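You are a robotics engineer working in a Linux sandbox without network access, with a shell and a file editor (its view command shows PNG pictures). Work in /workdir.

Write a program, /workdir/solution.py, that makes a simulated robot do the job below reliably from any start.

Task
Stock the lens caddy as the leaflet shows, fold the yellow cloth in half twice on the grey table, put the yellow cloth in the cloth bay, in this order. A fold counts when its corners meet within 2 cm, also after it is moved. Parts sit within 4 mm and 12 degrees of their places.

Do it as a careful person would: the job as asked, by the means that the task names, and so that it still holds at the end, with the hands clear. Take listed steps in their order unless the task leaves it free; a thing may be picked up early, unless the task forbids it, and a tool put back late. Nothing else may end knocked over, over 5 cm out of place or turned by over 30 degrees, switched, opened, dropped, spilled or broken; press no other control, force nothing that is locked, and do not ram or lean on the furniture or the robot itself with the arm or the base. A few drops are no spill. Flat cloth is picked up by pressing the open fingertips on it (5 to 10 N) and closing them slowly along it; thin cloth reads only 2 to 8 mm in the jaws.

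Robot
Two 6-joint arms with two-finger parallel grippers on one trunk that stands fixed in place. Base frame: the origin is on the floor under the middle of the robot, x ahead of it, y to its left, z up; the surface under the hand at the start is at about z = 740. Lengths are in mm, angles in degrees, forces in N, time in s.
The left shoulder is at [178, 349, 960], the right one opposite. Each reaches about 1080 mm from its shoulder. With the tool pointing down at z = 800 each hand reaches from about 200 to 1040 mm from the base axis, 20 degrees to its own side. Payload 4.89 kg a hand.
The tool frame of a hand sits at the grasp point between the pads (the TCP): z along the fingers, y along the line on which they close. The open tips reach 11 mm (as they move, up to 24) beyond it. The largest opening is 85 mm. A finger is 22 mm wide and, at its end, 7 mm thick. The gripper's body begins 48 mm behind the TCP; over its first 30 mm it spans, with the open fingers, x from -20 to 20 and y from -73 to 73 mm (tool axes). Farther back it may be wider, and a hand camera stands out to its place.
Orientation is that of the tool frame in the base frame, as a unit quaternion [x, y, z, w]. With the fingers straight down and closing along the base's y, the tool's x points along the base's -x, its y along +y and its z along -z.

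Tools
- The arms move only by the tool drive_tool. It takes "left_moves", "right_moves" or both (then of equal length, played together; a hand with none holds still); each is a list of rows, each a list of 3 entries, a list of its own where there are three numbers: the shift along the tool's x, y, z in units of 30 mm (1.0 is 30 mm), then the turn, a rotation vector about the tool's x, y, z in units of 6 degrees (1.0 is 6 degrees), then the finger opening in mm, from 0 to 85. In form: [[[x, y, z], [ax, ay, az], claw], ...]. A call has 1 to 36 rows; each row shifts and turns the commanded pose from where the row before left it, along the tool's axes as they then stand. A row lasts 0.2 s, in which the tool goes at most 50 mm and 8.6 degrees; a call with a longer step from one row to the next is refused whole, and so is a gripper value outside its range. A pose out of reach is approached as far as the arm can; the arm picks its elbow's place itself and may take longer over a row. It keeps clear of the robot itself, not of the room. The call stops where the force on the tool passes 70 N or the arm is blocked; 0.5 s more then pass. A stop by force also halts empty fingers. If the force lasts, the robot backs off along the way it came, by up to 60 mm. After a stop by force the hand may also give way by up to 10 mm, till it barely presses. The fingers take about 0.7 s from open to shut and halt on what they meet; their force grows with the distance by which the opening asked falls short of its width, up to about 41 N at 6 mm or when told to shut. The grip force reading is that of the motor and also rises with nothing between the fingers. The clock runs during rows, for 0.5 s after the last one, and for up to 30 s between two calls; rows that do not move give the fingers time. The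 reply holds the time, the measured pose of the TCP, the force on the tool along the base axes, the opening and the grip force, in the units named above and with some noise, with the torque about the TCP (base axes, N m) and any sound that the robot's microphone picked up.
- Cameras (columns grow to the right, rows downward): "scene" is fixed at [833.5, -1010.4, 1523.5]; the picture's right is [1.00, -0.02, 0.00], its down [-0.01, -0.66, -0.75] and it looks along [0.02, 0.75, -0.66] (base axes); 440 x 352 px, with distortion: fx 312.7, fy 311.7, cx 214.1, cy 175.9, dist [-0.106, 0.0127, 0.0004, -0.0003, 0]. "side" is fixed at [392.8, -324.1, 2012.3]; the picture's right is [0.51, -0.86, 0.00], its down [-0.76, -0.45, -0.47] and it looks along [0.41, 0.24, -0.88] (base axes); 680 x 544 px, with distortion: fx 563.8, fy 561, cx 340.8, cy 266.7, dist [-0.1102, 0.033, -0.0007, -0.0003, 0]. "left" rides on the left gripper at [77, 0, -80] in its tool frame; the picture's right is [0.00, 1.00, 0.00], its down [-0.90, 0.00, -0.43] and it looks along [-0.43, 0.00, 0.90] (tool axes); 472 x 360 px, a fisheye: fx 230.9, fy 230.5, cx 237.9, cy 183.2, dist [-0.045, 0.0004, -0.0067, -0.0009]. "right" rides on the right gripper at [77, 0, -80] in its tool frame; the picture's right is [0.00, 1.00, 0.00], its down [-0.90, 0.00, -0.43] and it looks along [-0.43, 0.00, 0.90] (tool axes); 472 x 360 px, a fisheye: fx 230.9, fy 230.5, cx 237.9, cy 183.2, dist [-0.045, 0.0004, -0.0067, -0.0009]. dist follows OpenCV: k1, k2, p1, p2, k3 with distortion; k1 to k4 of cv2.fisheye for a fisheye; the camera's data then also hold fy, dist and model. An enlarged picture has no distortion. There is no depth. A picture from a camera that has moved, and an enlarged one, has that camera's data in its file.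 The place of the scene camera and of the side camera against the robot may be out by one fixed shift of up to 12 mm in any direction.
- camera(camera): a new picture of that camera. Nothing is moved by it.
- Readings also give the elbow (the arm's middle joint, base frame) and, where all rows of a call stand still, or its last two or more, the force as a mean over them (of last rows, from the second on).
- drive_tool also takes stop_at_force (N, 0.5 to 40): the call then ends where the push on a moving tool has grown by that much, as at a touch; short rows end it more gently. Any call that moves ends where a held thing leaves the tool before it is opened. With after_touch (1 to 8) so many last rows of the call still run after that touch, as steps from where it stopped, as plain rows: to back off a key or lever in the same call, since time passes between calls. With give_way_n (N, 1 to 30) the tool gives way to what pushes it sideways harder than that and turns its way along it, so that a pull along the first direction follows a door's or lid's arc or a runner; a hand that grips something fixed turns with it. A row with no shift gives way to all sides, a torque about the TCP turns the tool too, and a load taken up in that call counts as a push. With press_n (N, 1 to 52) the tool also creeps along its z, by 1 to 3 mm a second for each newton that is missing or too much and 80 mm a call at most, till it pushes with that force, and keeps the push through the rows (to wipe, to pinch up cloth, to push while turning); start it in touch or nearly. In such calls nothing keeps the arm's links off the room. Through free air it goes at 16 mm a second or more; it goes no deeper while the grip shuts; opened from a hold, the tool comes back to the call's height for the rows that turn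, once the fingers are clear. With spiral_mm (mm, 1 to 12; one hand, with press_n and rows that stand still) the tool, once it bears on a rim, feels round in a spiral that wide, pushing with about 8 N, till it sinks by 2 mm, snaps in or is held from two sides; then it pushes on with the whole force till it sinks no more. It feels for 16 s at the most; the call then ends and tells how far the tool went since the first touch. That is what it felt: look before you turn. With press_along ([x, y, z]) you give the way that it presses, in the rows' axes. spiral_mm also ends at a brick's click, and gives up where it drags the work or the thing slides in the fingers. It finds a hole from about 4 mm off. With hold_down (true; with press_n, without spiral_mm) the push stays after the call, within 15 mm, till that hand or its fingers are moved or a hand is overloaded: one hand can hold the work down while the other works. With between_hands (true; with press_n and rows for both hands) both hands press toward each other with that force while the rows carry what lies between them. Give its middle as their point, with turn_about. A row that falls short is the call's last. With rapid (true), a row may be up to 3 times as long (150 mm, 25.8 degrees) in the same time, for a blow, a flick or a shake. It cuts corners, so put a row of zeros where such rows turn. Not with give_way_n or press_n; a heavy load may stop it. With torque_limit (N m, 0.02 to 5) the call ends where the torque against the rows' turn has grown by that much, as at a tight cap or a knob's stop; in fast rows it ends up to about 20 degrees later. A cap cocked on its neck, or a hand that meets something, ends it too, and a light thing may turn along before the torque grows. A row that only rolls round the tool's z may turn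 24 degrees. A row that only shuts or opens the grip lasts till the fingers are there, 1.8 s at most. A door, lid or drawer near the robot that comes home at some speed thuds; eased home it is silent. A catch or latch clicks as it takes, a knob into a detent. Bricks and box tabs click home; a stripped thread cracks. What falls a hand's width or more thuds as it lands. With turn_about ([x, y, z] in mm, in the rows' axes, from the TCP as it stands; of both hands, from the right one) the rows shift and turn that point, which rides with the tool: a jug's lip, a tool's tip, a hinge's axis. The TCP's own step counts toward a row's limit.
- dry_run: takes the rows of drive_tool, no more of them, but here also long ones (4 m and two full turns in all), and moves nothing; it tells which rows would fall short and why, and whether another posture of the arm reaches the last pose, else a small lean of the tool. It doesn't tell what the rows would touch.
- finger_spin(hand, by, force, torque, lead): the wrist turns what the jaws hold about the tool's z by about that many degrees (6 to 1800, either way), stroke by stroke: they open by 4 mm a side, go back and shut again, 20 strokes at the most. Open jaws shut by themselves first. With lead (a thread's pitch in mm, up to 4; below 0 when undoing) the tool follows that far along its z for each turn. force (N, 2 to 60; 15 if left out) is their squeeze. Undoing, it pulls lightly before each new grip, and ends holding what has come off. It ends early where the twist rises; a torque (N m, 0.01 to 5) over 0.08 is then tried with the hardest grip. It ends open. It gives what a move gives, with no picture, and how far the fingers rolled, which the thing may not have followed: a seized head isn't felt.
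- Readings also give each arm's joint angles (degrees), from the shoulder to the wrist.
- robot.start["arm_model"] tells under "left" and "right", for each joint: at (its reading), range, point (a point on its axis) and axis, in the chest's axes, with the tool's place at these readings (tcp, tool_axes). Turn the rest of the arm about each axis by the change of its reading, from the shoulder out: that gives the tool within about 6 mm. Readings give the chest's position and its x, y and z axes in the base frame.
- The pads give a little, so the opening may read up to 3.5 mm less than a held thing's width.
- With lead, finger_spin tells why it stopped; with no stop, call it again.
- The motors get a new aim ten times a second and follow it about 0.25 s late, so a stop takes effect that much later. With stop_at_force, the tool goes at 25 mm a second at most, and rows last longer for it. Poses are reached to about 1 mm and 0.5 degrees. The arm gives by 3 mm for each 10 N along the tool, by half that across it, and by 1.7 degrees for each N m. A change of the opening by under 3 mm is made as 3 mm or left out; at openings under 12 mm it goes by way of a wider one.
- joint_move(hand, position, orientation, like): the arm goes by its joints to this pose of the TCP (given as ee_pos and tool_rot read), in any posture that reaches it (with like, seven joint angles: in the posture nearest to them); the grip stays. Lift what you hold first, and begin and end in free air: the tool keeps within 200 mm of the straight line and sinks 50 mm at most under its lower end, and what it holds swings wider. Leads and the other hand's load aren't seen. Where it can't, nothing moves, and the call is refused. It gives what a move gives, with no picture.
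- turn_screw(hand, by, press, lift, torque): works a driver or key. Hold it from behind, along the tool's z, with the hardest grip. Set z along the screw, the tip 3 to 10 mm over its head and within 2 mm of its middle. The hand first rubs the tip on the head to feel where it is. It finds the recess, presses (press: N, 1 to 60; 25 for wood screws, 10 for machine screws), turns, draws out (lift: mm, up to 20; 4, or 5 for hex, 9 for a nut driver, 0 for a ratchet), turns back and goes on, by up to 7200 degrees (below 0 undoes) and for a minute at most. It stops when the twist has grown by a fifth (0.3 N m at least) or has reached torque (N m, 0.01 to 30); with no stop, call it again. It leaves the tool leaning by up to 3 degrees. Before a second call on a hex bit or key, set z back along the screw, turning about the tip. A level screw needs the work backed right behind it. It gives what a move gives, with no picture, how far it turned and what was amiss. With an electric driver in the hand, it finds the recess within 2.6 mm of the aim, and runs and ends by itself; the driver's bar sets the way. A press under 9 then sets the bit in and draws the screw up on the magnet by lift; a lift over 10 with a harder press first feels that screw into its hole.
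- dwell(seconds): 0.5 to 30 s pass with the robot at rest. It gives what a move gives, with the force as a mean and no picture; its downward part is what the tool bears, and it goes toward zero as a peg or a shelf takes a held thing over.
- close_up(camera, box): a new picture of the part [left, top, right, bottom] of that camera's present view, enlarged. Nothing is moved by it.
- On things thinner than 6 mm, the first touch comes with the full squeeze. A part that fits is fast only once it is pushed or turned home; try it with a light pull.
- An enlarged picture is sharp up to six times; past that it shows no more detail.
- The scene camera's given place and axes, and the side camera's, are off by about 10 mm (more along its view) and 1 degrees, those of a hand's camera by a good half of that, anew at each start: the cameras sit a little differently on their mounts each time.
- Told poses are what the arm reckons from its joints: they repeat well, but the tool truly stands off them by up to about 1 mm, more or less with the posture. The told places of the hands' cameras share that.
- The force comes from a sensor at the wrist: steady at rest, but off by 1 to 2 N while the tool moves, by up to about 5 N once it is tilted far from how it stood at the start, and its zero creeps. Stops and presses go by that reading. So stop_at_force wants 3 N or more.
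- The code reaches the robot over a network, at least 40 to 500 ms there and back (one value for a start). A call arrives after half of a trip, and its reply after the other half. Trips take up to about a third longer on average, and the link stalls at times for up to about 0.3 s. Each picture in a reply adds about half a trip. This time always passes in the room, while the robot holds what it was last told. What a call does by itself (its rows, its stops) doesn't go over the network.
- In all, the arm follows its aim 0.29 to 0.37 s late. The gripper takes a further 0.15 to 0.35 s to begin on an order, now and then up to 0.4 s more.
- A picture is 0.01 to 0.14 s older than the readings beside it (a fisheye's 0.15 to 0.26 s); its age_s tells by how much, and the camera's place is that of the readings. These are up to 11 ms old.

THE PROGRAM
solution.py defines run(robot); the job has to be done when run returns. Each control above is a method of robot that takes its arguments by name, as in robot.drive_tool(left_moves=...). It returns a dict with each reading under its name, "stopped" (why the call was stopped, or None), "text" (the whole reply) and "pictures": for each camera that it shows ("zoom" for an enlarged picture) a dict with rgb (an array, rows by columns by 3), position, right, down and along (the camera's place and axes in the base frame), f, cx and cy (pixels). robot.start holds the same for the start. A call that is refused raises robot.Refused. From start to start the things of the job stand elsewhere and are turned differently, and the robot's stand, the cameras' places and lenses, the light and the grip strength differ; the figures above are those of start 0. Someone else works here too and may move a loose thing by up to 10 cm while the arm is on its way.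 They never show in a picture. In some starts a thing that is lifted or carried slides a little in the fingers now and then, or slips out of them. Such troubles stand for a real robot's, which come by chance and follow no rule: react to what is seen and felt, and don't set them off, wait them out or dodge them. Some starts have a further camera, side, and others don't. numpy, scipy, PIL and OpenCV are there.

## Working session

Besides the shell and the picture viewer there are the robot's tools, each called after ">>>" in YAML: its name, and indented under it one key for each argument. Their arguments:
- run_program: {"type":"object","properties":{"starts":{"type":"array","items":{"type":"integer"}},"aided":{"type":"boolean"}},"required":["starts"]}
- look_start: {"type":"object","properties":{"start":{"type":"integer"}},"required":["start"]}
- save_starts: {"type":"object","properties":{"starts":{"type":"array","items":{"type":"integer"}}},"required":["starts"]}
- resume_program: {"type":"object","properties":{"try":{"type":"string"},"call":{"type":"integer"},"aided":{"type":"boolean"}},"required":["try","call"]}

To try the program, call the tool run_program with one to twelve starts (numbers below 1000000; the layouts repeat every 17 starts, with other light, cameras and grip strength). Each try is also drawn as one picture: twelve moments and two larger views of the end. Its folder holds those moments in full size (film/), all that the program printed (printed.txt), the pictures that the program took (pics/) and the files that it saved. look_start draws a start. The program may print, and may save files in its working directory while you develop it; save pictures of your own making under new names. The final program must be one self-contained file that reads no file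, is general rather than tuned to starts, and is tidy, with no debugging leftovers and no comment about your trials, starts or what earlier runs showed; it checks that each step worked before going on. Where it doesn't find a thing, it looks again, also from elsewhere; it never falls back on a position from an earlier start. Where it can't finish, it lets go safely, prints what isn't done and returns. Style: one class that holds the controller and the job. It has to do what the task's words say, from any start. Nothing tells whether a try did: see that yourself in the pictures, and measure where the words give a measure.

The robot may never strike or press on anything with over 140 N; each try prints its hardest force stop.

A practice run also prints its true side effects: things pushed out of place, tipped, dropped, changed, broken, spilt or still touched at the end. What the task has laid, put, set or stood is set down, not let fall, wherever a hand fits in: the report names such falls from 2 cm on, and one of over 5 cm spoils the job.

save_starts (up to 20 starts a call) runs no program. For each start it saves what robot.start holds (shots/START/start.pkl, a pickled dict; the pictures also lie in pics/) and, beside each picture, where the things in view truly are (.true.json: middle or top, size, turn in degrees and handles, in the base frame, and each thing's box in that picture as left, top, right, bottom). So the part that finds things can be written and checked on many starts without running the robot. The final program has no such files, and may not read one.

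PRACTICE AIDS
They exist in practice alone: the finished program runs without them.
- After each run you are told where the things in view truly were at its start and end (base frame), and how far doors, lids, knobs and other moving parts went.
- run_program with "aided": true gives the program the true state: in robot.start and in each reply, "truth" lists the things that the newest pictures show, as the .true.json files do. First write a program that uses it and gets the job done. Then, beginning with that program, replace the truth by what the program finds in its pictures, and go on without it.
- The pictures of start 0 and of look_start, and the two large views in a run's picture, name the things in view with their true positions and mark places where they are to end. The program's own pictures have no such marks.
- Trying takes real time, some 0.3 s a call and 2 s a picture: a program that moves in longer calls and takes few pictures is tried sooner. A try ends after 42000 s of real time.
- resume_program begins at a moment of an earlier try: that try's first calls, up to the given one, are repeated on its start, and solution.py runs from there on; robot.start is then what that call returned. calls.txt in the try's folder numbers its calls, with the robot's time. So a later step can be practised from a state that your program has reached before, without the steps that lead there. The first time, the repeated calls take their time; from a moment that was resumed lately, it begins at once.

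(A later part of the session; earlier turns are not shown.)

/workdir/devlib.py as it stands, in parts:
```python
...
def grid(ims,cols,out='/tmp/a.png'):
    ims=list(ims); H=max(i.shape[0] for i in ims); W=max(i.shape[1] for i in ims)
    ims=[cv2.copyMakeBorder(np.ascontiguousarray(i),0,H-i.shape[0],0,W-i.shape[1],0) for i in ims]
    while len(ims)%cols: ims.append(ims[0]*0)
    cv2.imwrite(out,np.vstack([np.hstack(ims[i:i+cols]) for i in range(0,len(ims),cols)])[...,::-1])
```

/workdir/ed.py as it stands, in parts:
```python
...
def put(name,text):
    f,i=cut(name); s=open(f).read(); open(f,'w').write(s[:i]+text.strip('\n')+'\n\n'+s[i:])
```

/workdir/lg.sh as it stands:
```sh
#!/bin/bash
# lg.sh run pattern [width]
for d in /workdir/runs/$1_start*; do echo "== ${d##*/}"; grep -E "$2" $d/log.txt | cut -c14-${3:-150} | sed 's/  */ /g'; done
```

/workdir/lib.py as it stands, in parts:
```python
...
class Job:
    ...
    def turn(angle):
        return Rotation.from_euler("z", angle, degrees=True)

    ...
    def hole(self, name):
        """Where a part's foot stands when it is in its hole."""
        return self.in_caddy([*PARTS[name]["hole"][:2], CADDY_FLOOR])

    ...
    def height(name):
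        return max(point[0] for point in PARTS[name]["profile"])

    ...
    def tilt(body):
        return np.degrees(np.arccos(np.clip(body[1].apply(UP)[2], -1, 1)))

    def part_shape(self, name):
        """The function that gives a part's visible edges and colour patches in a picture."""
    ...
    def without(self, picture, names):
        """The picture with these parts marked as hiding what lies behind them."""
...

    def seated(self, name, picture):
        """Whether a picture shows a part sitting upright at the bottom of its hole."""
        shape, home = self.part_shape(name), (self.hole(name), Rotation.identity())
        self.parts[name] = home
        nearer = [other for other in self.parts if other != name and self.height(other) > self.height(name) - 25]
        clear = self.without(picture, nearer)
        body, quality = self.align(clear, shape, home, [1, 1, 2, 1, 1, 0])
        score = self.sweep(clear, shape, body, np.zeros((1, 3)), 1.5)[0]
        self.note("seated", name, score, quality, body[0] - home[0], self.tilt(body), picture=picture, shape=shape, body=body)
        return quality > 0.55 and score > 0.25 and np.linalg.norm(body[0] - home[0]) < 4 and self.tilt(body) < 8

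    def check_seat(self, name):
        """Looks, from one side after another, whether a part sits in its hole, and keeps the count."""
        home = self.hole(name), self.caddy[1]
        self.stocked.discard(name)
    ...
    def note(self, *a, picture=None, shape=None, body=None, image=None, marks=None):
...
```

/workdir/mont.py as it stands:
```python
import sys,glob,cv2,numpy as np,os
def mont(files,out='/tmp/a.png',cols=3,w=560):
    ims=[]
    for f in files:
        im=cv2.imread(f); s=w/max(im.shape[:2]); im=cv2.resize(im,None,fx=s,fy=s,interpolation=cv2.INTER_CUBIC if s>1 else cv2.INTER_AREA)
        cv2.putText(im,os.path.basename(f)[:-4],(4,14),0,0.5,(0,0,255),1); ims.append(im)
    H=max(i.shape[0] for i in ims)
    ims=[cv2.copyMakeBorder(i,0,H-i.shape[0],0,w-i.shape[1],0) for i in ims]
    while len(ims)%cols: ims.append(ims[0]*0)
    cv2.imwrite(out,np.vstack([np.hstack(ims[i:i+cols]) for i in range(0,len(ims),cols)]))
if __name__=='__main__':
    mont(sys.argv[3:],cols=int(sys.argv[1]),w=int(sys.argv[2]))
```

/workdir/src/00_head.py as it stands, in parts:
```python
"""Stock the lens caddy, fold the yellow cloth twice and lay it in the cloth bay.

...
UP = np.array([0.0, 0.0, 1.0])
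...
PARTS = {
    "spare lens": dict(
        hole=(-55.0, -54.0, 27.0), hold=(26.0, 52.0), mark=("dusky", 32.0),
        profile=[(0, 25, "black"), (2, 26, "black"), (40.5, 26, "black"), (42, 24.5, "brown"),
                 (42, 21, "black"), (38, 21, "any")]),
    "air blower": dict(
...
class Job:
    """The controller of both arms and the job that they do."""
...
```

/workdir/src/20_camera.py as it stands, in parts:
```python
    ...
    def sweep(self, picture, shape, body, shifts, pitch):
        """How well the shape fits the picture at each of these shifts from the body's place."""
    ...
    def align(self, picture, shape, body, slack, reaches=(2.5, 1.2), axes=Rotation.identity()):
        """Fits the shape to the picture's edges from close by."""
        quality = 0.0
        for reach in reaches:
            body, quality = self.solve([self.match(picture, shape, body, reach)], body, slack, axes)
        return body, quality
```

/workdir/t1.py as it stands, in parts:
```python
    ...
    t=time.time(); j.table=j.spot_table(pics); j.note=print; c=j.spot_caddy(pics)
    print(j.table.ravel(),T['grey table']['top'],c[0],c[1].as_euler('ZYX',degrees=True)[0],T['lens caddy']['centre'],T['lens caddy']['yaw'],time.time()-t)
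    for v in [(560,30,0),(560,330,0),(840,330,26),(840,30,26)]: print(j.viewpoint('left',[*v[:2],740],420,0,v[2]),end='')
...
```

```bash
cd /workdir && ./lg.sh 010 'seated' 110 | awk '{print}' | cut -c1-90 | head -120
```

```text
== 010_start1
c69 n012 seated spare lens 0.75 0.95 [-0.6,-0.6,1.5] 1.19
c94 n022 seated air blower 0.61 0.85 [-1.4,0.8,4.1] 0.65
c96 n023 seated air blower 0.55 0.81 [-0.4,-1.7,4.1] 0.24
c98 n024 seated air blower 0.50 0.88 [0.7,2.1,4.8] 0.35
c119 n029 seated air blower 0.61 0.86 [-0.7,1.7,4.3] 0.67
c121 n030 seated air blower 0.54 0.86 [0.4,-0.6,4.8] 0.38
c123 n031 seated air blower 0.46 0.88 [1.5,3.2,4.9] 0.42
c146 n041 seated air blower 0.62 0.87 [-1.3,1.7,4.6] 0.59
c148 n042 seated air blower 0.58 0.85 [-0.2,-0.5,4.4] 0.41
c150 n043 seated air blower 0.46 0.88 [0.9,2.6,4.0] 0.50
c171 n048 seated air blower 0.62 0.86 [-0.3,2.2,4.4] 0.79
c173 n049 seated air blower 0.59 0.82 [0.9,0.5,4.6] 1.14
c175 n050 seated air blower 0.40 0.81 [1.9,5.8,4.4] 2.73
c200 n060 seated air blower 0.61 0.84 [-2.3,-0.4,4.7] 0.47
c202 n061 seated air blower 0.42 0.82 [-1.0,-3.2,4.2] 0.21
c204 n062 seated air blower 0.63 0.87 [0.1,0.1,4.2] 0.73
c225 n067 seated air blower 0.56 0.84 [-1.3,-0.1,4.4] 0.54
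c227 n068 seated air blower 0.42 0.93 [-0.4,-3.1,4.1] 0.32
c229 n069 seated air blower 0.61 0.86 [0.8,1.6,4.5] 0.36
c254 n079 seated air blower 0.60 0.82 [-1.9,0.6,4.6] 0.55
c256 n080 seated air blower 0.54 0.83 [-0.9,-1.9,4.3] 0.35
c258 n081 seated air blower 0.53 0.87 [0.1,2.1,4.7] 0.36
c279 n086 seated air blower 0.57 0.83 [-1.5,1.1,4.3] 0.50
c281 n087 seated air blower 0.52 0.84 [-0.3,-1.0,4.2] 0.28
c283 n088 seated air blower 0.54 0.86 [0.7,2.6,4.4] 0.39
c308 n098 seated air blower 0.62 0.84 [-1.1,0.4,4.3] 0.52
c310 n099 seated air blower 0.53 0.81 [0.0,-2.0,4.2] 0.14
c312 n100 seated air blower 0.55 0.89 [1.0,1.9,4.5] 0.39
c333 n105 seated air blower 0.62 0.86 [-0.9,1.2,4.7] 0.62
c335 n106 seated air blower 0.53 0.83 [0.0,-1.3,4.7] 0.20
c337 n107 seated air blower 0.58 0.91 [1.3,2.3,4.1] 0.43
c362 n117 seated air blower 0.64 0.86 [-1.0,0.8,4.5] 0.68
c364 n118 seated air blower 0.55 0.83 [0.0,-1.5,4.6] 0.41
c366 n119 seated air blower 0.49 0.88 [1.2,2.3,4.7] 0.43
c387 n124 seated air blower 0.64 0.86 [-0.2,1.1,4.7] 0.77
c389 n125 seated air blower 0.55 0.83 [0.7,-1.0,4.2] 0.61
c391 n126 seated air blower 0.46 0.87 [1.9,2.7,4.9] 0.41
c416 n136 seated air blower 0.63 0.84 [-1.1,-0.1,4.2] 0.62
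c418 n137 seated air blower 0.41 0.79 [-0.7,-2.6,4.5] 0.22
c420 n138 seated air blower 0.57 0.87 [0.5,1.3,4.2] 0.38
c445 n148 seated wipes tin 0.80 0.99 [-0.3,0.0,-0.0] 1.06
c534 n171 seated lens fluid bottle 0.84 0.98 [-0.8,-0.4,1.9] 0.16
c559 n181 seated swab tube 0.86 0.91 [-4.0,1.2,0.7] 4.11
c561 n182 seated swab tube 0.42 0.88 [-0.5,-4.9,1.0] 4.43
c563 n183 seated swab tube 0.46 0.91 [1.6,5.0,0.6] 4.08
c580 n186 seated swab tube 0.86 0.91 [-4.2,1.5,0.2] 4.24
c582 n187 seated swab tube 0.42 0.88 [-0.4,-4.3,1.3] 3.83
c584 n188 seated swab tube 0.46 0.91 [1.7,5.7,0.9] 4.33
c609 n198 seated swab tube 0.85 0.92 [-4.9,0.6,0.5] 4.13
c611 n199 seated swab tube 0.46 0.88 [-1.3,-5.1,0.9] 4.22
c613 n200 seated swab tube 0.47 0.91 [0.6,4.3,0.4] 4.17
c630 n203 seated swab tube 0.73 0.91 [-4.9,1.6,1.1] 4.15
c632 n204 seated swab tube 0.43 0.88 [-1.1,-3.8,1.4] 3.86
c634 n205 seated swab tube 0.42 0.92 [0.6,5.2,0.8] 3.88
c659 n215 seated swab tube 0.73 0.91 [-4.9,0.9,0.6] 4.24
c661 n216 seated swab tube 0.43 0.88 [-0.6,-4.7,0.6] 4.08
c663 n217 seated swab tube 0.45 0.91 [1.0,4.6,0.5] 4.08
c680 n220 seated swab tube 0.73 0.91 [-4.3,2.0,0.8] 4.25
c682 n221 seated swab tube 0.49 0.71 [-0.3,-1.3,3.7] 0.92
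c707 n231 seated lens brush 0.65 0.95 [0.0,1.7,0.3] 1.77
== 010_start2
c68 n011 seated spare lens 0.77 0.92 [-0.2,0.2,1.1] 0.55
c401 n124 seated wipes tin 0.84 0.97 [-0.9,1.1,-0.4] 1.21
c426 n134 seated lens fluid bottle 0.85 0.98 [-0.0,0.2,2.2] 0.01
c451 n144 seated swab tube 0.70 0.91 [-5.2,0.9,0.2] 4.36
c453 n145 seated swab tube 0.45 0.90 [-0.8,-4.2,1.6] 3.41
c455 n146 seated swab tube 0.36 0.91 [0.8,5.0,0.7] 4.12
c490 n158 seated swab tube 0.68 0.91 [-3.8,1.4,0.6] 4.01
c492 n159 seated swab tube 0.53 0.91 [0.3,-2.9,3.4] 1.90
c494 n160 seated swab tube 0.43 0.92 [1.6,5.4,0.2] 4.27
c519 n170 seated swab tube 0.77 0.91 [-5.7,0.8,0.6] 4.16
c521 n171 seated swab tube 0.41 0.89 [-1.6,-5.1,1.7] 3.69
c523 n172 seated swab tube 0.47 0.91 [0.2,4.6,0.8] 4.04
c558 n184 seated swab tube 0.65 0.91 [-5.0,1.4,0.7] 4.28
c560 n185 seated swab tube 0.40 0.90 [-0.8,-4.0,1.8] 3.15
c562 n186 seated swab tube 0.43 0.91 [0.8,5.2,0.7] 4.23
c587 n196 seated swab tube 0.77 0.91 [-5.7,1.5,0.0] 4.32
c589 n197 seated swab tube 0.43 0.89 [-1.3,-4.0,1.9] 3.13
c591 n198 seated swab tube 0.43 0.92 [0.3,5.0,0.7] 3.99
c626 n210 seated swab tube 0.70 0.91 [-3.9,1.4,0.3] 4.06
c628 n211 seated swab tube 0.50 0.91 [0.2,-2.7,3.1] 1.81
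c630 n212 seated swab tube 0.43 0.91 [1.4,5.7,0.7] 4.26
c655 n222 seated swab tube 0.76 0.92 [-4.9,0.7,0.3] 3.85
c657 n223 seated swab tube 0.45 0.90 [-1.0,-4.2,1.9] 2.93
c659 n224 seated swab tube 0.44 0.91 [0.5,4.4,0.9] 3.67
c694 n236 seated swab tube 0.79 0.92 [-4.1,1.4,0.6] 4.22
c696 n237 seated swab tube 0.44 0.90 [0.1,-3.9,1.7] 3.46
c698 n238 seated swab tube 0.43 0.92 [1.7,5.1,0.7] 3.94
c723 n248 seated swab tube 0.69 0.91 [-5.7,1.8,0.6] 4.55
c725 n249 seated swab tube 0.40 0.90 [-1.4,-3.6,1.2] 3.56
c727 n250 seated swab tube 0.39 0.92 [0.3,4.9,0.8] 3.70
c762 n262 seated swab tube 0.68 0.89 [-5.0,2.2,0.6] 4.64
c764 n263 seated swab tube 0.42 0.90 [-0.6,-3.1,1.3] 3.29
c787 n273 seated lens brush 0.62 0.97 [-0.6,0.1,1.3] 0.29
c812 n283 seated inspection torch 0.66 0.95 [-0.4,1.3,0.6] 0.31
== 010_start4
c70 n012 seated spare lens 0.74 0.79 [2.8,0.7,-1.4] 3.46
c622 n230 seated lens fluid bottle 0.86 0.99 [-1.9,-0.4,2.7] 1.75
c647 n240 seated swab tube 0.73 0.91 [-5.1,1.3,1.1] 4.48
c649 n241 seated swab tube 0.43 0.88 [-1.0,-5.2,1.1] 4.72
c651 n242 seated swab tube 0.38 0.92 [1.3,4.6,1.1] 4.11
c710 n266 seated swab tube 0.73 0.91 [-3.6,0.7,0.9] 4.28
c735 n276 seated lens brush 0.65 0.97 [0.6,1.8,0.5] 0.42
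c760 n286 seated inspection torch 0.68 0.93 [-0.0,0.5,1.2] 0.25
== 010_start6
c70 n013 seated spare lens 0.61 0.92 [-0.2,-0.3,1.5] 0.59
c93 n023 seated air blower 0.52 0.93 [-2.4,0.1,4.4] 0.21
c95 n024 seated air blower 0.79 0.93 [-0.7,-2.4,3.9] 0.22
c97 n025 seated air blower 0.59 0.84 [0.1,1.6,4.6] 0.43
c120 n031 seated air blower 0.76 0.80 [-1.0,1.4,3.9] 0.20
c122 n032 seated air blower 0.56 0.91 [0.4,-1.1,4.1] 0.28
c124 n033 seated air blower 0.55 0.86 [1.0,3.0,4.8] 0.41
c149 n043 seated air blower 0.73 0.97 [-3.4,-0.2,3.5] 1.80
c151 n044 seated air blower 0.53 0.92 [-0.8,-2.3,4.1] 0.26
c153 n045 seated air blower 0.59 0.88 [-0.0,1.3,4.3] 0.46
c174 n050 seated air blower 0.75 0.81 [-1.1,0.8,3.9] 0.20
c176 n051 seated air blower 0.79 0.93 [0.5,-1.3,3.8] 0.25
c178 n052 seated air blower 0.61 0.86 [1.1,2.2,4.1] 0.54
c202 n062 seated air blower 0.34 0.41 [0.1,1.8,-3.4] 1.05
```

```bash
cd /workdir && python3 mont.py 4 400 runs/010_start1/n022*.jpg runs/010_start1/n023*.jpg runs/010_start1/n181*.jpg runs/010_start1/n182*.jpg runs/010_start1/n235*.jpg runs/010_start1/n239*.jpg runs/010_start2/n026*.jpg runs/010_start4/n058*.jpg
```

```text
(no output)
```

View /tmp/a.png

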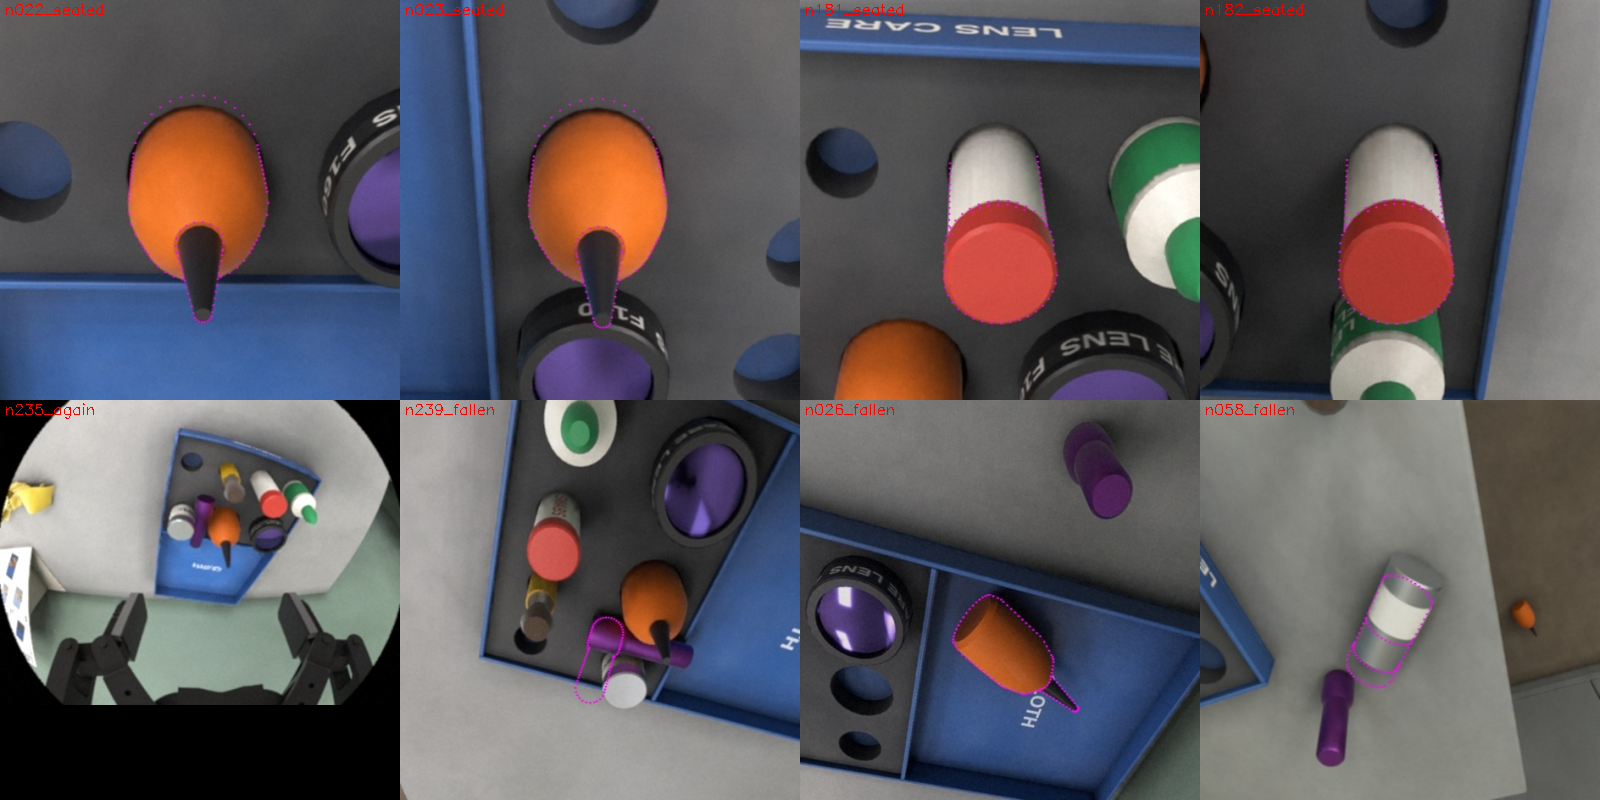

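```bash
cd /workdir && ./lg.sh 010 'DROPPED|RESULT|LOST|UNFIN|set down|moved|spiral|fallen plan' 125 | sed -n '/010_start6/,$p' | cut -c1-110; ./lg.sh 010 'LOST|moved' 125
```

```text
== 010_start6
c70 RESULT spare lens True
c198 spiral [-1.2,3.6,-9.6,3.3,-0.5,-0.4]
c231 RESULT air blower True
c256 RESULT wipes tin True
c280 RESULT lens fluid bottle True
c293 DROPPED swab tube
c316 fallen plan swab tube -0.37 [688.7,258.0,792.3,-16.8,-30.0,0.0] 48.00
c327 set down swab tube [638.5,384.2,740.3] 0.17 [631.2,382.9,818.0,9.8,33.4,0.1]
c375 RESULT swab tube True
c400 RESULT lens brush True
c413 DROPPED inspection torch
c440 fallen plan inspection torch -1.71 [654.8,324.3,768.1,15.8,40.0,0.0] 29.00
c451 set down inspection torch [615.0,379.9,728.1] 0.05 [635.0,383.2,816.9,9.5,-33.8,0.0]
c493 RESULT inspection torch True
== 010_start7
c56 DROPPED spare lens
c98 RESULT spare lens True
c174 spiral [3.3,-0.9,-5.8,0.6,-1.5,0.2]
c333 spiral [1.9,-0.7,-3.3,0.8,-0.0,-0.2]
c388 spiral [-4.6,0.4,-6.8,1.7,0.2,-0.8]
c450 RESULT air blower False
c475 RESULT wipes tin True
c488 DROPPED lens fluid bottle
c509 fallen plan lens fluid bottle 4.68 [458.1,60.7,767.0,-57.7,-40.0,0.0] 54.00
c520 set down lens fluid bottle [479.6,-50.0,741.7] 0.19 [471.6,-43.9,787.4,-36.3,50.3,-0.2]
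c564 RESULT lens fluid bottle True
c889 RESULT swab tube False
c912 RESULT lens brush True
c935 spiral [1.0,2.7,4.4,-0.4,0.1,-1.0]
c939 RESULT inspection torch True
== 010_start8
c68 RESULT spare lens True
c95 RESULT air blower True
c108 DROPPED wipes tin
c155 fallen plan wipes tin 6.07 [582.0,85.9,767.8,56.3,-40.0,0.0] 53.00
c166 set down wipes tin [576.4,71.7,740.5] 0.42 [559.9,78.0,791.3,-22.3,54.4,0.6]
c210 RESULT wipes tin True
c235 RESULT lens fluid bottle True
c248 DROPPED swab tube
c269 fallen plan swab tube -2.39 [690.5,281.6,809.5,13.3,-30.0,0.0] 38.00
c280 set down swab tube [715.9,412.6,740.6] 0.24 [708.3,410.8,819.6,11.1,28.9,0.2]
c345 RESULT swab tube True
c370 RESULT lens brush True
c392 spiral [-5.0,-0.9,1.5,-0.1,-0.1,0.3]
c400 RESULT inspection torch True
== 010_start1
== 010_start2
== 010_start4
== 010_start6
== 010_start7
== 010_start8
```

```bash
cd /workdir && cat ed.py devlib.py | head -80; ls runs; ls runs/004* | head -30
```

```text
import re
def sub(f,a,b):
    f='/workdir/src/'+f; s=open(f).read(); assert s.count(a)==1,(f,a,s.count(a)); open(f,'w').write(s.replace(a,b))
def cut(name):
    """remove a method from whichever file has it; returns (file, position)"""
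    import glob
    for f in glob.glob('/workdir/src/[0-9]*.py'):
        s=open(f).read(); m=re.search(r'(    @staticmethod\n)?    def '+name+r'\(.*?\n\n(?=    (def |@|# -)|\Z)',s,re.S)
        if m: open(f,'w').write(s[:m.start()]+s[m.end():]); return f,m.start()
    raise KeyError(name)
def put(name,text):
    f,i=cut(name); s=open(f).read(); open(f,'w').write(s[:i]+text.strip('\n')+'\n\n'+s[i:])
import pickle,glob,sys
from lib import *
np.set_printoptions(precision=2,suppress=True,linewidth=200)
def job(s=0):
    class R: Refused=Exception
    r=R(); r.start=pickle.load(open(f'/workdir/shots/{s%17}/start.pkl','rb')); j=Job(r); j.note=lambda *a,**k:None; j.keep=lambda *a,**k:None; return j
def redevelop(j,pic,opening=85,mount=None):
    h=pic['hand']
    if mount is not None: j.mount[h]=np.array(mount)
    A=np.array([pic['right'],pic['down'],pic['along']]).T
    A0=np.array([[0,1,0],[-.9031,0,-.4294],[-.4294,0,.9031]]).T
    R=Rotation.from_matrix(A@A0.T); p=pic['position']-R.apply(CAMERA_PLACE)
    y,pi,ro=(R*FINGERS_DOWN.inv()).as_euler('ZYX',degrees=True); j.skews[h]=[]
    return j.develop(h,{k:v for k,v in pic.items() if k not in ('eye','axes')},np.r_[p,y,-pi,ro],pic.get('opening',opening))
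def draw(j,pic,shape,body,k=1):
    im=cv2.resize(pic['rgb'],None,fx=k,fy=k,interpolation=cv2.INTER_CUBIC); pts,_,_=shape(pic,body)
    for u in (j.project(pic,body[0]+body[1].apply(pts))+.5)*k-.5: cv2.circle(im,(int(u[0]*16),int(u[1]*16)),14,(255,0,255),-1,cv2.LINE_AA,4)
    return im
def grid(ims,cols,out='/tmp/a.png'):
    ims=list(ims); H=max(i.shape[0] for i in ims); W=max(i.shape[1] for i in ims)
    ims=[cv2.copyMakeBorder(np.ascontiguousarray(i),0,H-i.shape[0],0,W-i.shape[1],0) for i in ims]
    while len(ims)%cols: ims.append(ims[0]*0)
    cv2.imwrite(out,np.vstack([np.hstack(ims[i:i+cols]) for i in range(0,len(ims),cols)])[...,::-1])
002_start4
003_start1
004_start1
004_start10
004_start11
004_start3
005_start10
005_start11
005_start16
005_start5
005_start7
005_start8
006_start0
006_start12
006_start3
006_start9
007_start0
007_start12
007_start3
007_start5
007_start7
007_start9
008_start0
008_start3
008_start5
008_start7
009_start0
009_start1
009_start2
009_start4
009_start5
009_start6
010_start1
010_start2
010_start4
010_start6
010_start7
010_start8
runs/004_start1:
calls.txt
film
film.png
pics
printed.txt
solution.py

runs/004_start10:
calls.txt
film
film.png
pics
printed.txt
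solution.py

runs/004_start11:
calls.txt
film
film.png
pics
printed.txt
solution.py

runs/004_start3:
calls.txt
film
film.png
pics
printed.txt
```

```bash
cd /workdir && python3 - <<'E'
from ed import *
put('seated','''
    def seated(self, name, picture):
        """Whether a picture shows a part sitting upright at the bottom of its hole."""
        shape, home = self.part_shape(name), (self.hole(name), Rotation.identity())
        self.parts[name] = home
        nearer = [other for other in self.parts if other != name and self.height(other) > self.height(name) - 25]
        clear = self.without(picture, nearer)
        body, quality = self.align(clear, shape, home, [1, 1, 2, 1, 1, 0])
        score = self.sweep(clear, shape, body, np.zeros((1, 3)), 1.5)[0]
        top = self.height(name) * UP
        miss = body[0] + body[1].apply(top) - home[0] - top
        self.note("seated", name, score, quality, miss, self.tilt(body), picture=picture, shape=shape, body=body)
        return quality > 0.55 and score > 0.25 and np.hypot(*miss[:2]) < 5.5 and miss[2] < 8 and self.tilt(body) < 8
''')
E
python3 - <<'E'
import pickle,json,glob
d=pickle.load(open('/workdir/shots/0/start.pkl','rb'))
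print([k for k in d])
for f in sorted(glob.glob('/workdir/shots/*/pics/*scene.true.json'),key=lambda f:int(f.split('/')[3])):
    t=json.load(open(f))
    t=t if isinstance(t,list) else t.get('things',t)
    for x in t:
        if 'cloth' in x['name'] and 'bay' not in x['name']: print(f.split('/')[3],{k:v for k,v in x.items() if k not in('name','box')})
E
```

```text
['stopped', 'text', 'time_s', 'left_ee_pos', 'left_tool_rot', 'left_force', 'left_moment', 'left_gripper_width', 'left_grip_force', 'left_joint angles', 'left_elbow', 'right_ee_pos', 'right_tool_rot', 'right_force', 'right_moment', 'right_gripper_width', 'right_grip_force', 'right_joint angles', 'right_elbow', 'chest position', 'chest axes', 'pictures', 'arm_model']
0 {'centre': [820.0, -127.0, 756.0], 'corners': [[799.0, -12.0, 742.0], [818.0, -235.0, 774.0], [911.0, -201.0, 741.0], [799.0, -12.0, 742.0]], 'top_z': 787.0, 'own_corners': [[799.0, -12.0, 742.0], [812.0, -98.0, 741.0], [911.0, -201.0, 741.0], [759.0, -139.0, 741.0]], 'lies_open': 0.26}
1 {'centre': [609.0, -263.0, 754.0], 'corners': [[617.0, -139.0, 742.0], [603.0, -393.0, 745.0], [660.0, -372.0, 741.0], [644.0, -160.0, 746.0]], 'top_z': 779.0, 'own_corners': [[617.0, -139.0, 742.0], [644.0, -228.0, 741.0], [660.0, -372.0, 741.0], [596.0, -252.0, 778.0]], 'lies_open': 0.21}
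2 {'centre': [665.0, -258.0, 756.0], 'corners': [[654.0, -147.0, 743.0], [675.0, -392.0, 747.0], [717.0, -368.0, 743.0], [685.0, -162.0, 744.0]], 'top_z': 789.0, 'own_corners': [[654.0, -147.0, 743.0], [656.0, -233.0, 741.0], [717.0, -368.0, 743.0], [676.0, -225.0, 764.0]], 'lies_open': 0.25}
3 {'centre': [739.0, -146.0, 756.0], 'corners': [[684.0, -157.0, 756.0], [783.0, -269.0, 747.0], [818.0, -189.0, 741.0], [736.0, -45.0, 744.0]], 'top_z': 788.0, 'own_corners': [[701.0, -50.0, 741.0], [745.0, -137.0, 741.0], [813.0, -233.0, 741.0], [791.0, -96.0, 741.0]], 'lies_open': 0.3}
4 {'centre': [551.0, -170.0, 754.0], 'corners': [[542.0, -52.0, 743.0], [552.0, -300.0, 752.0], [592.0, -271.0, 742.0], [571.0, -71.0, 744.0]], 'top_z': 787.0, 'own_corners': [[542.0, -52.0, 743.0], [558.0, -146.0, 741.0], [599.0, -256.0, 741.0], [588.0, -156.0, 741.0]], 'lies_open': 0.3}
5 {'centre': [736.0, -210.0, 754.0], 'corners': [[701.0, -98.0, 742.0], [777.0, -329.0, 749.0], [800.0, -306.0, 763.0], [737.0, -98.0, 746.0]], 'top_z': 792.0, 'own_corners': [[701.0, -98.0, 742.0], [749.0, -161.0, 741.0], [813.0, -267.0, 741.0], [758.0, -213.0, 749.0]], 'lies_open': 0.24}
6 {'centre': [737.0, -190.0, 755.0], 'corners': [[704.0, -82.0, 742.0], [774.0, -311.0, 744.0], [801.0, -283.0, 751.0], [739.0, -83.0, 745.0]], 'top_z': 788.0, 'own_corners': [[704.0, -82.0, 742.0], [724.0, -172.0, 741.0], [808.0, -261.0, 741.0], [763.0, -157.0, 741.0]], 'lies_open': 0.26}
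7 {'centre': [564.0, -240.0, 756.0], 'corners': [[543.0, -126.0, 741.0], [555.0, -362.0, 748.0], [646.0, -287.0, 744.0], [576.0, -136.0, 747.0]], 'top_z': 788.0, 'own_corners': [[543.0, -126.0, 741.0], [549.0, -217.0, 741.0], [615.0, -322.0, 741.0], [656.0, -252.0, 741.0]], 'lies_open': 0.29}
8 {'centre': [603.0, -133.0, 758.0], 'corners': [[613.0, -10.0, 742.0], [550.0, -217.0, 744.0], [648.0, -240.0, 741.0], [641.0, -30.0, 747.0]], 'top_z': 791.0, 'own_corners': [[613.0, -10.0, 742.0], [615.0, -103.0, 741.0], [648.0, -240.0, 741.0], [520.0, -163.0, 741.0]], 'lies_open': 0.25}
9 {'centre': [624.0, -297.0, 754.0], 'corners': [[562.0, -198.0, 743.0], [709.0, -393.0, 759.0], [724.0, -345.0, 741.0], [562.0, -198.0, 743.0]], 'top_z': 784.0, 'own_corners': [[562.0, -198.0, 743.0], [619.0, -264.0, 741.0], [724.0, -345.0, 741.0], [615.0, -261.0, 762.0]], 'lies_open': 0.25}
10 {'centre': [666.0, -228.0, 755.0], 'corners': [[668.0, -102.0, 741.0], [666.0, -352.0, 747.0], [702.0, -337.0, 751.0], [696.0, -123.0, 748.0]], 'top_z': 792.0, 'own_corners': [[668.0, -102.0, 741.0], [694.0, -197.0, 741.0], [715.0, -318.0, 741.0], [608.0, -253.0, 767.0]], 'lies_open': 0.23}
11 {'centre': [720.0, -227.0, 756.0], 'corners': [[699.0, -112.0, 742.0], [718.0, -335.0, 774.0], [811.0, -301.0, 741.0], [699.0, -112.0, 742.0]], 'top_z': 787.0, 'own_corners': [[699.0, -112.0, 742.0], [712.0, -198.0, 741.0], [811.0, -301.0, 741.0], [659.0, -239.0, 741.0]], 'lies_open': 0.26}
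12 {'centre': [770.0, -277.0, 756.0], 'corners': [[749.0, -162.0, 742.0], [769.0, -384.0, 774.0], [861.0, -351.0, 741.0], [749.0, -162.0, 742.0]], 'top_z': 787.0, 'own_corners': [[749.0, -162.0, 742.0], [762.0, -248.0, 741.0], [861.0, -351.0, 741.0], [709.0, -289.0, 741.0]], 'lies_open': 0.26}
13 {'centre': [721.0, -200.0, 753.0], 'corners': [[715.0, -86.0, 742.0], [734.0, -324.0, 753.0], [782.0, -283.0, 741.0], [747.0, -99.0, 746.0]], 'top_z': 783.0, 'own_corners': [[715.0, -86.0, 742.0], [739.0, -167.0, 741.0], [782.0, -283.0, 741.0], [691.0, -196.0, 769.0]], 'lies_open': 0.23}
14 {'centre': [731.0, -234.0, 753.0], 'corners': [[698.0, -165.0, 767.0], [737.0, -366.0, 756.0], [804.0, -286.0, 744.0], [719.0, -114.0, 742.0]], 'top_z': 782.0, 'own_corners': [[719.0, -114.0, 742.0], [738.0, -202.0, 741.0], [779.0, -333.0, 741.0], [797.0, -212.0, 742.0]], 'lies_open': 0.31}
15 {'centre': [770.0, -277.0, 756.0], 'corners': [[749.0, -162.0, 742.0], [768.0, -385.0, 774.0], [861.0, -351.0, 741.0], [749.0, -162.0, 742.0]], 'top_z': 787.0, 'own_corners': [[749.0, -162.0, 742.0], [762.0, -248.0, 741.0], [861.0, -351.0, 741.0], [709.0, -289.0, 741.0]], 'lies_open': 0.26}
16 {'centre': [655.0, -180.0, 756.0], 'corners': [[629.0, -75.0, 750.0], [670.0, -311.0, 752.0], [731.0, -279.0, 741.0], [677.0, -80.0, 752.0]], 'top_z': 793.0, 'own_corners': [[628.0, -82.0, 741.0], [621.0, -166.0, 741.0], [731.0, -279.0, 741.0], [585.0, -177.0, 741.0]], 'lies_open': 0.29}
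```

```bash
cd /workdir && ls runs/004_start1/pics runs/003_start1/pics | head -60; sed -n '/^def run/,$p' runs/004_start1/solution.py; cat runs/004_start1/printed.txt | cut -c1-220 | head -40
```

```text
runs/003_start1/pics:
000_left.json
000_left.png
000_right.json
000_right.png
000_scene.json
000_scene.png
000_side.json
000_side.png
002_zoom.json
002_zoom.png
004_zoom.json
004_zoom.png
009_right.json
009_right.png
012_right.json
012_right.png
014_right.json
014_right.png
018_scene.json
018_scene.png
020_left.json
020_left.png

runs/004_start1/pics:
000_left.json
000_left.png
000_right.json
000_right.png
000_scene.json
000_scene.png
000_side.json
000_side.png
008_right.json
008_right.png
015_left.json
015_left.png
016_scene.json
016_scene.png
def run(robot):
    b = Base(robot); h='right'
    c = b.cloth(); print(c)
    oc = np.array(c['own_corners']); ce=np.array(c['centre'])
    t0=time.time()
    d = (oc[2]-oc[0])[:2]; d/=np.linalg.norm(d)
    yaw = np.degrees(np.arctan2(d[1],d[0]))
    p = oc[0][:2]+d*28
    b.go(h, [*p,900], down(yaw), 35)
    b.pinch(h,p,yaw,35); b.cl()
    r = robot.camera(camera=h)
    b.go(h, [*p,850], step=20); b.show(h); b.cl()
    b.go(h, [p[0],p[1]-50,1180], step=30); b.show(h); b.cl()
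    b.last=robot.dwell(seconds=2); b.show(h); b.cl()
    b.go('left', [p[0],p[1]+250,1000], down(-90,60)); b.show('left')
    r = robot.camera(camera='left'); b.cl('',r)
    r = robot.camera(camera='scene')
    print(time.time()-t0)
{'name': 'yellow cloth', 'centre': [609.0, -263.0, 754.0], 'corners': [[617.0, -139.0, 742.0], [603.0, -393.0, 745.0], [660.0, -372.0, 741.0], [644.0, -160.0, 746.0]], 'top_z': 779.0, 'own_corners': [[617.0, -139.0, 742.
pressed t 6.7 [621.8, -166.9, 767.7] [0.641, 0.768, 0.001, -0.001] F [0.0, -0.3, 0.6] w 35.3 0.0 [11.6, 35.3, 0.0, 104.0, 139.3, 89.8, 91.3] None []
shut t 15.1 [622.6, -166.7, 766.9] [0.642, 0.767, 0.002, 0.001] F [1.2, -0.3, 7.7] w 7.9 12.6 [11.7, 35.4, 0.0, 104.0, 139.7, 89.9, 91.5] None []
 cloth ([[604, -142, 743], [653, -228, 741], [658, -372, 741], [580, -249, 779]], 784.0, 0.2)
 t 17.1 [621.9, -166.3, 848.0] [0.641, 0.767, 0.001, 0.0] F [-0.2, -0.1, 0.1] w 2.5 42.0 [11.7, 27.6, 0.0, 101.4, 129.1, 89.9, 91.5] None []
 cloth ([[612, -139, 829], [658, -190, 742], [656, -364, 741], [555, -234, 763]], 846.0, 0.21)
 t 20.3 [621.8, -216.3, 1179.7] [0.641, 0.767, 0.0, -0.001] F [0.0, 0.3, 0.1] w 2.5 42.0 [6.9, 12.6, 0.0, 70.5, 83.1, 89.9, 86.7] None []
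 cloth ([[611, -189, 1161], [588, -213, 1001], [634, -221, 887], [596, -199, 997]], 1177.0, 0.1)
 t 23.0 [621.7, -216.1, 1179.5] [0.641, 0.767, 0.001, 0.0] F [-0.3, 0.0, -0.2] w 2.5 41.6 [6.9, 12.6, 0.0, 70.6, 83.2, 89.9, 86.7] None []
 cloth ([[611, -189, 1161], [589, -211, 1000], [635, -224, 887], [598, -200, 997]], 1177.0, 0.1)
 t 26.6 [622.0, 83.9, 1000.1] [0.612, 0.614, -0.354, 0.353] F [-1.4, 2.4, -0.6] w 85.3 0.0 [-0.8, 20.2, 0.0, 106.7, 125.5, 30.1, -91.3] None []
 cloth ([[611, -189, 1161], [589, -212, 1000], [634, -224, 887], [597, -201, 997]], 1177.0, 0.1)
174.62349486351013
```

```bash
cd /workdir && python3 mont.py 4 470 runs/004_start1/pics/008_right.png runs/004_start1/pics/015_left.png runs/004_start3/pics/008_right.png runs/004_start3/pics/015_left.png runs/004_start10/pics/008_right.png runs/004_start10/pics/015_left.png runs/003_start1/pics/002_zoom.png runs/003_start1/pics/004_zoom.png
```

```text
[ WARN:0@0.025] global loadsave.cpp:275 findDecoder imread_('runs/004_start3/pics/008_right.png'): can't open/read file: check file path/integrity
Traceback (most recent call last):
  File "/workdir/mont.py", line 12, in <module>
    mont(sys.argv[3:],cols=int(sys.argv[1]),w=int(sys.argv[2]))
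    ~~~~^^^^^^^^^^^^^^^^^^^^^^^^^^^^^^^^^^^^^^^^^^^^^^^^^^^^^^^
  File "/workdir/mont.py", line 5, in mont
    im=cv2.imread(f); s=w/max(im.shape[:2]); im=cv2.resize(im,None,fx=s,fy=s,interpolation=cv2.INTER_CUBIC if s>1 else cv2.INTER_AREA)
                              ^^^^^^^^
AttributeError: 'NoneType' object has no attribute 'shape'
```

View /tmp/a.png

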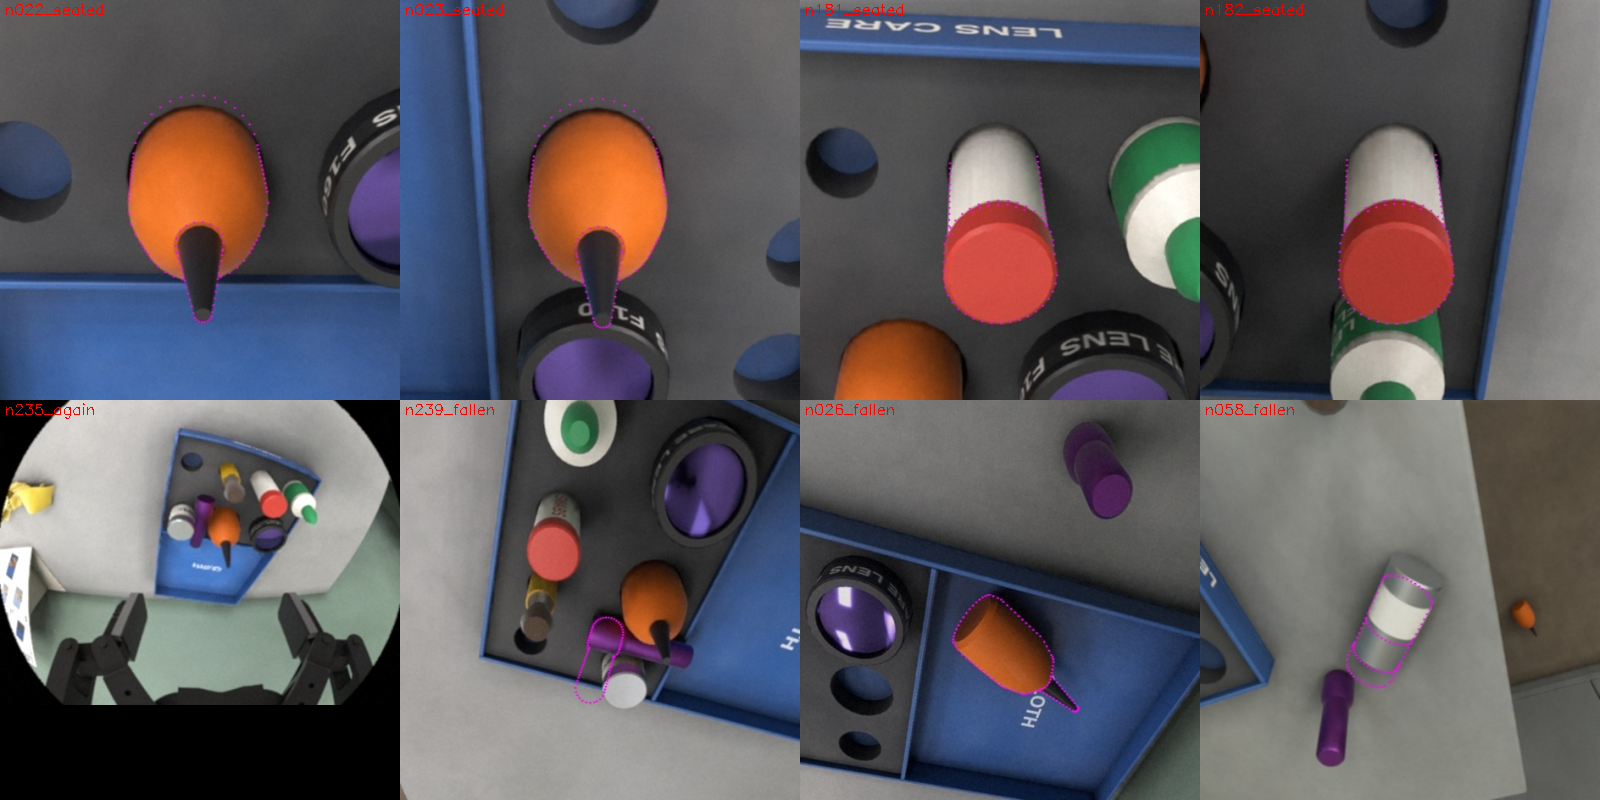

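```bash
cd /workdir && python3 mont.py 4 470 $(ls runs/004_start1/pics/0{0,1}[1-9]_{right,left}.png runs/004_start3/pics/0{0,1}[1-9]_{right,left}.png runs/004_start10/pics/0{0,1}[1-9]_{right,left}.png 2>/dev/null | head -6) runs/003_start1/pics/002_zoom.png runs/003_start1/pics/004_zoom.png
```

```text
(no output)
```

View /tmp/a.png

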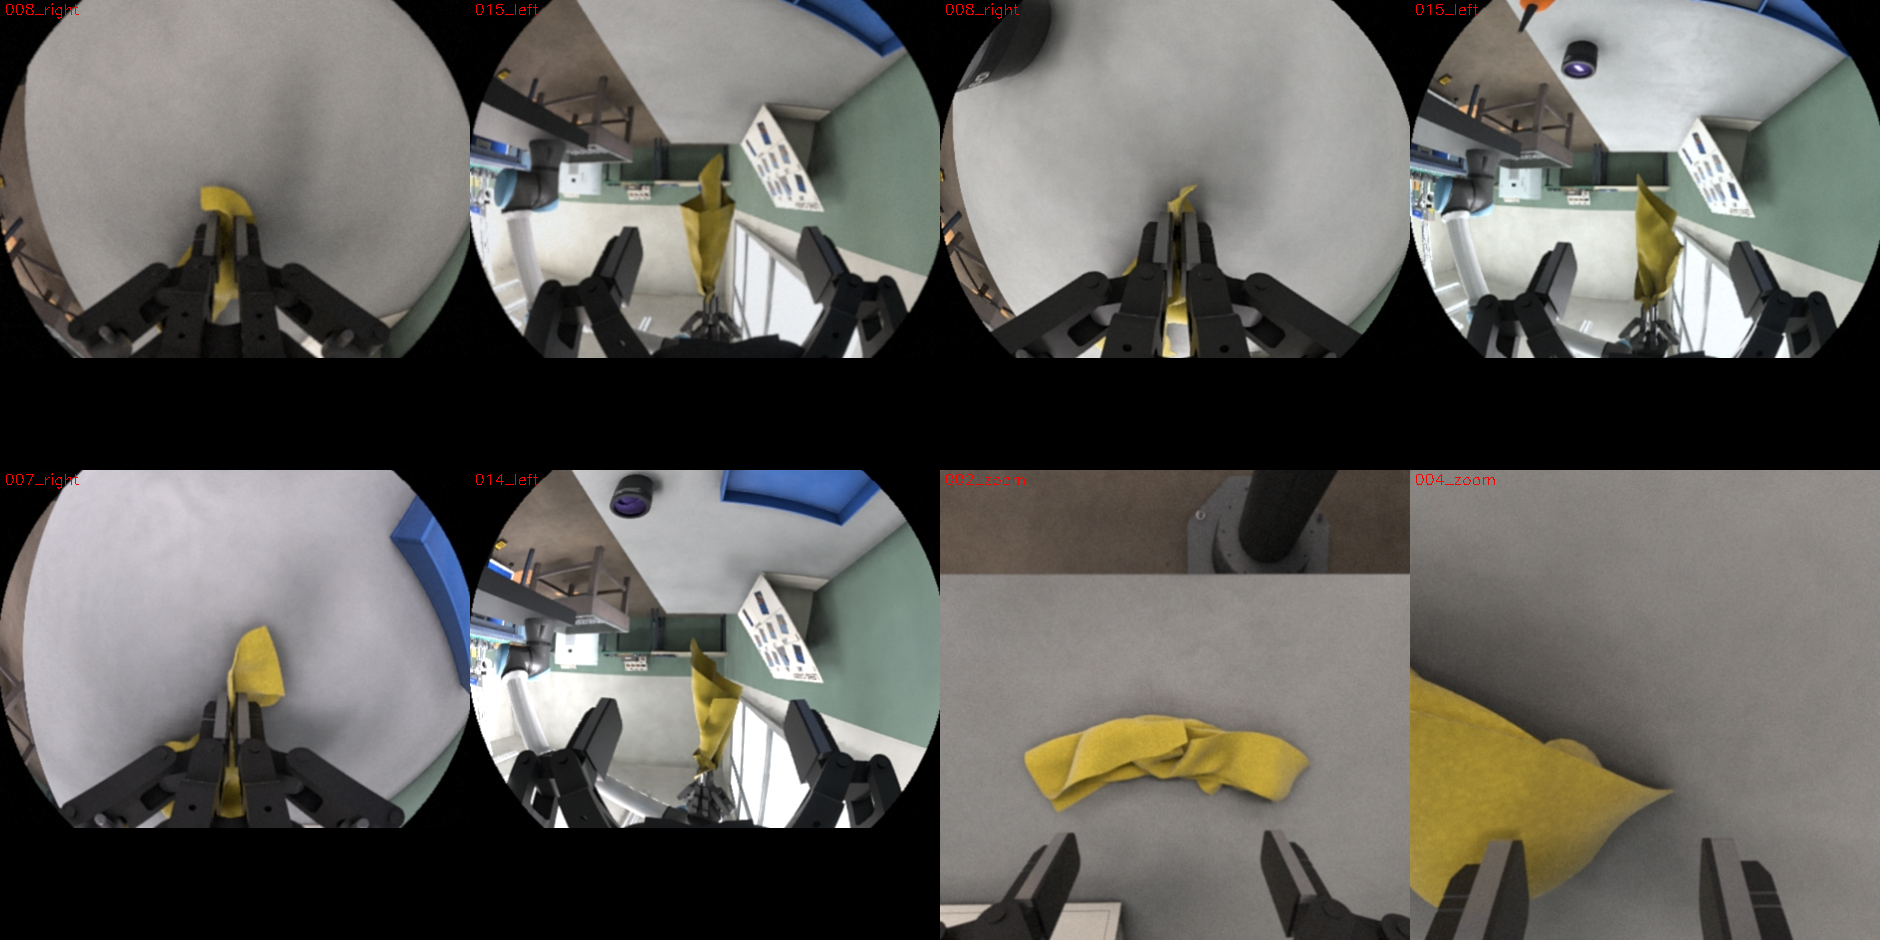

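```bash
cd /workdir && cat > t11.py <<'E'
from devlib import *
import json
ims=[]
for s in range(17):
    T={}
    for f in glob.glob(f'/workdir/shots/{s}/pics/*.true.json'):
        t=json.load(open(f)); t=t if isinstance(t,list) else t.get('things',t)
        for x in t: T[x['name']]=x
    tb=T['grey table']; tc=np.array(tb.get('top',tb.get('centre')))[:2]
    im=np.full((400,260,3),255,np.uint8); k=0.3
    P=lambda p:(int((p[0]-300)*k),int((560-p[1])*k))
    def rect(c,h,a,col):
        R=Job.turn(a); q=np.array([P(np.r_[c[:2],0]+R.apply([sx*h[0],sy*h[1],0])) for sx,sy in((1,1),(1,-1),(-1,-1),(-1,1))]); cv2.fillPoly(im,[q],col)
    rect(tc,(242,585),0,(200,200,200)); rect(tc+[144,-370],(96,210),0,(0,160,0))
    cd=T['lens caddy']; rect(np.array(cd['centre']),(91,158),cd['yaw'],(0,0,200))
    rect(np.array(cd['centre'])+Job.turn(cd['yaw']).apply([0,-86,0]),(91,72),cd['yaw'],(50,50,50))
    cl=T['yellow cloth']; cv2.fillPoly(im,[np.array([P(p) for p in cl['own_corners']])],(230,200,0))
    for n in PARTS:
        if n in T: cv2.circle(im,P(T[n]['centre']),4,(255,0,255),-1)
    for y in(420,-420): cv2.circle(im,P((60,y)),int(924*k),(255,0,0),1)
    cv2.putText(im,str(s),(5,20),0,.6,(0,0,0),2); ims.append(im)
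    print(s,tc,cd['centre'],cd['yaw'])
grid(ims,6)
E
python3 t11.py
```

```text
0 [849. -55.] [888.0, 132.0, 754.0] -106.0
1 [ 699. -155.] [747.0, 116.0, 754.0] -105.0
2 [ 749. -155.] [814.0, 152.0, 754.0] -91.0
3 [799. -55.] [835.0, 209.0, 754.0] 176.0
4 [ 649. -105.] [705.0, 203.0, 754.0] -89.0
5 [ 799. -155.] [845.0, 166.0, 754.0] -86.0
6 [ 799. -105.] [796.0, 157.0, 754.0] -172.0
7 [ 649. -205.] [692.0, 111.0, 754.0] -92.0
8 [699. -55.] [745.0, 207.0, 754.0] -112.0
9 [ 699. -205.] [741.0, 44.0, 754.0] -82.0
10 [ 749. -155.] [810.0, 168.0, 754.0] -91.0
11 [ 749. -155.] [810.0, 74.0, 754.0] 164.0
12 [ 799. -205.] [828.0, 35.0, 754.0] -146.0
13 [ 799. -105.] [849.0, 214.0, 754.0] -86.0
14 [ 799. -155.] [804.0, 162.0, 754.0] -87.0
15 [ 799. -205.] [850.0, 51.0, 754.0] -180.0
16 [ 749. -105.] [754.0, 225.0, 754.0] -79.0
```

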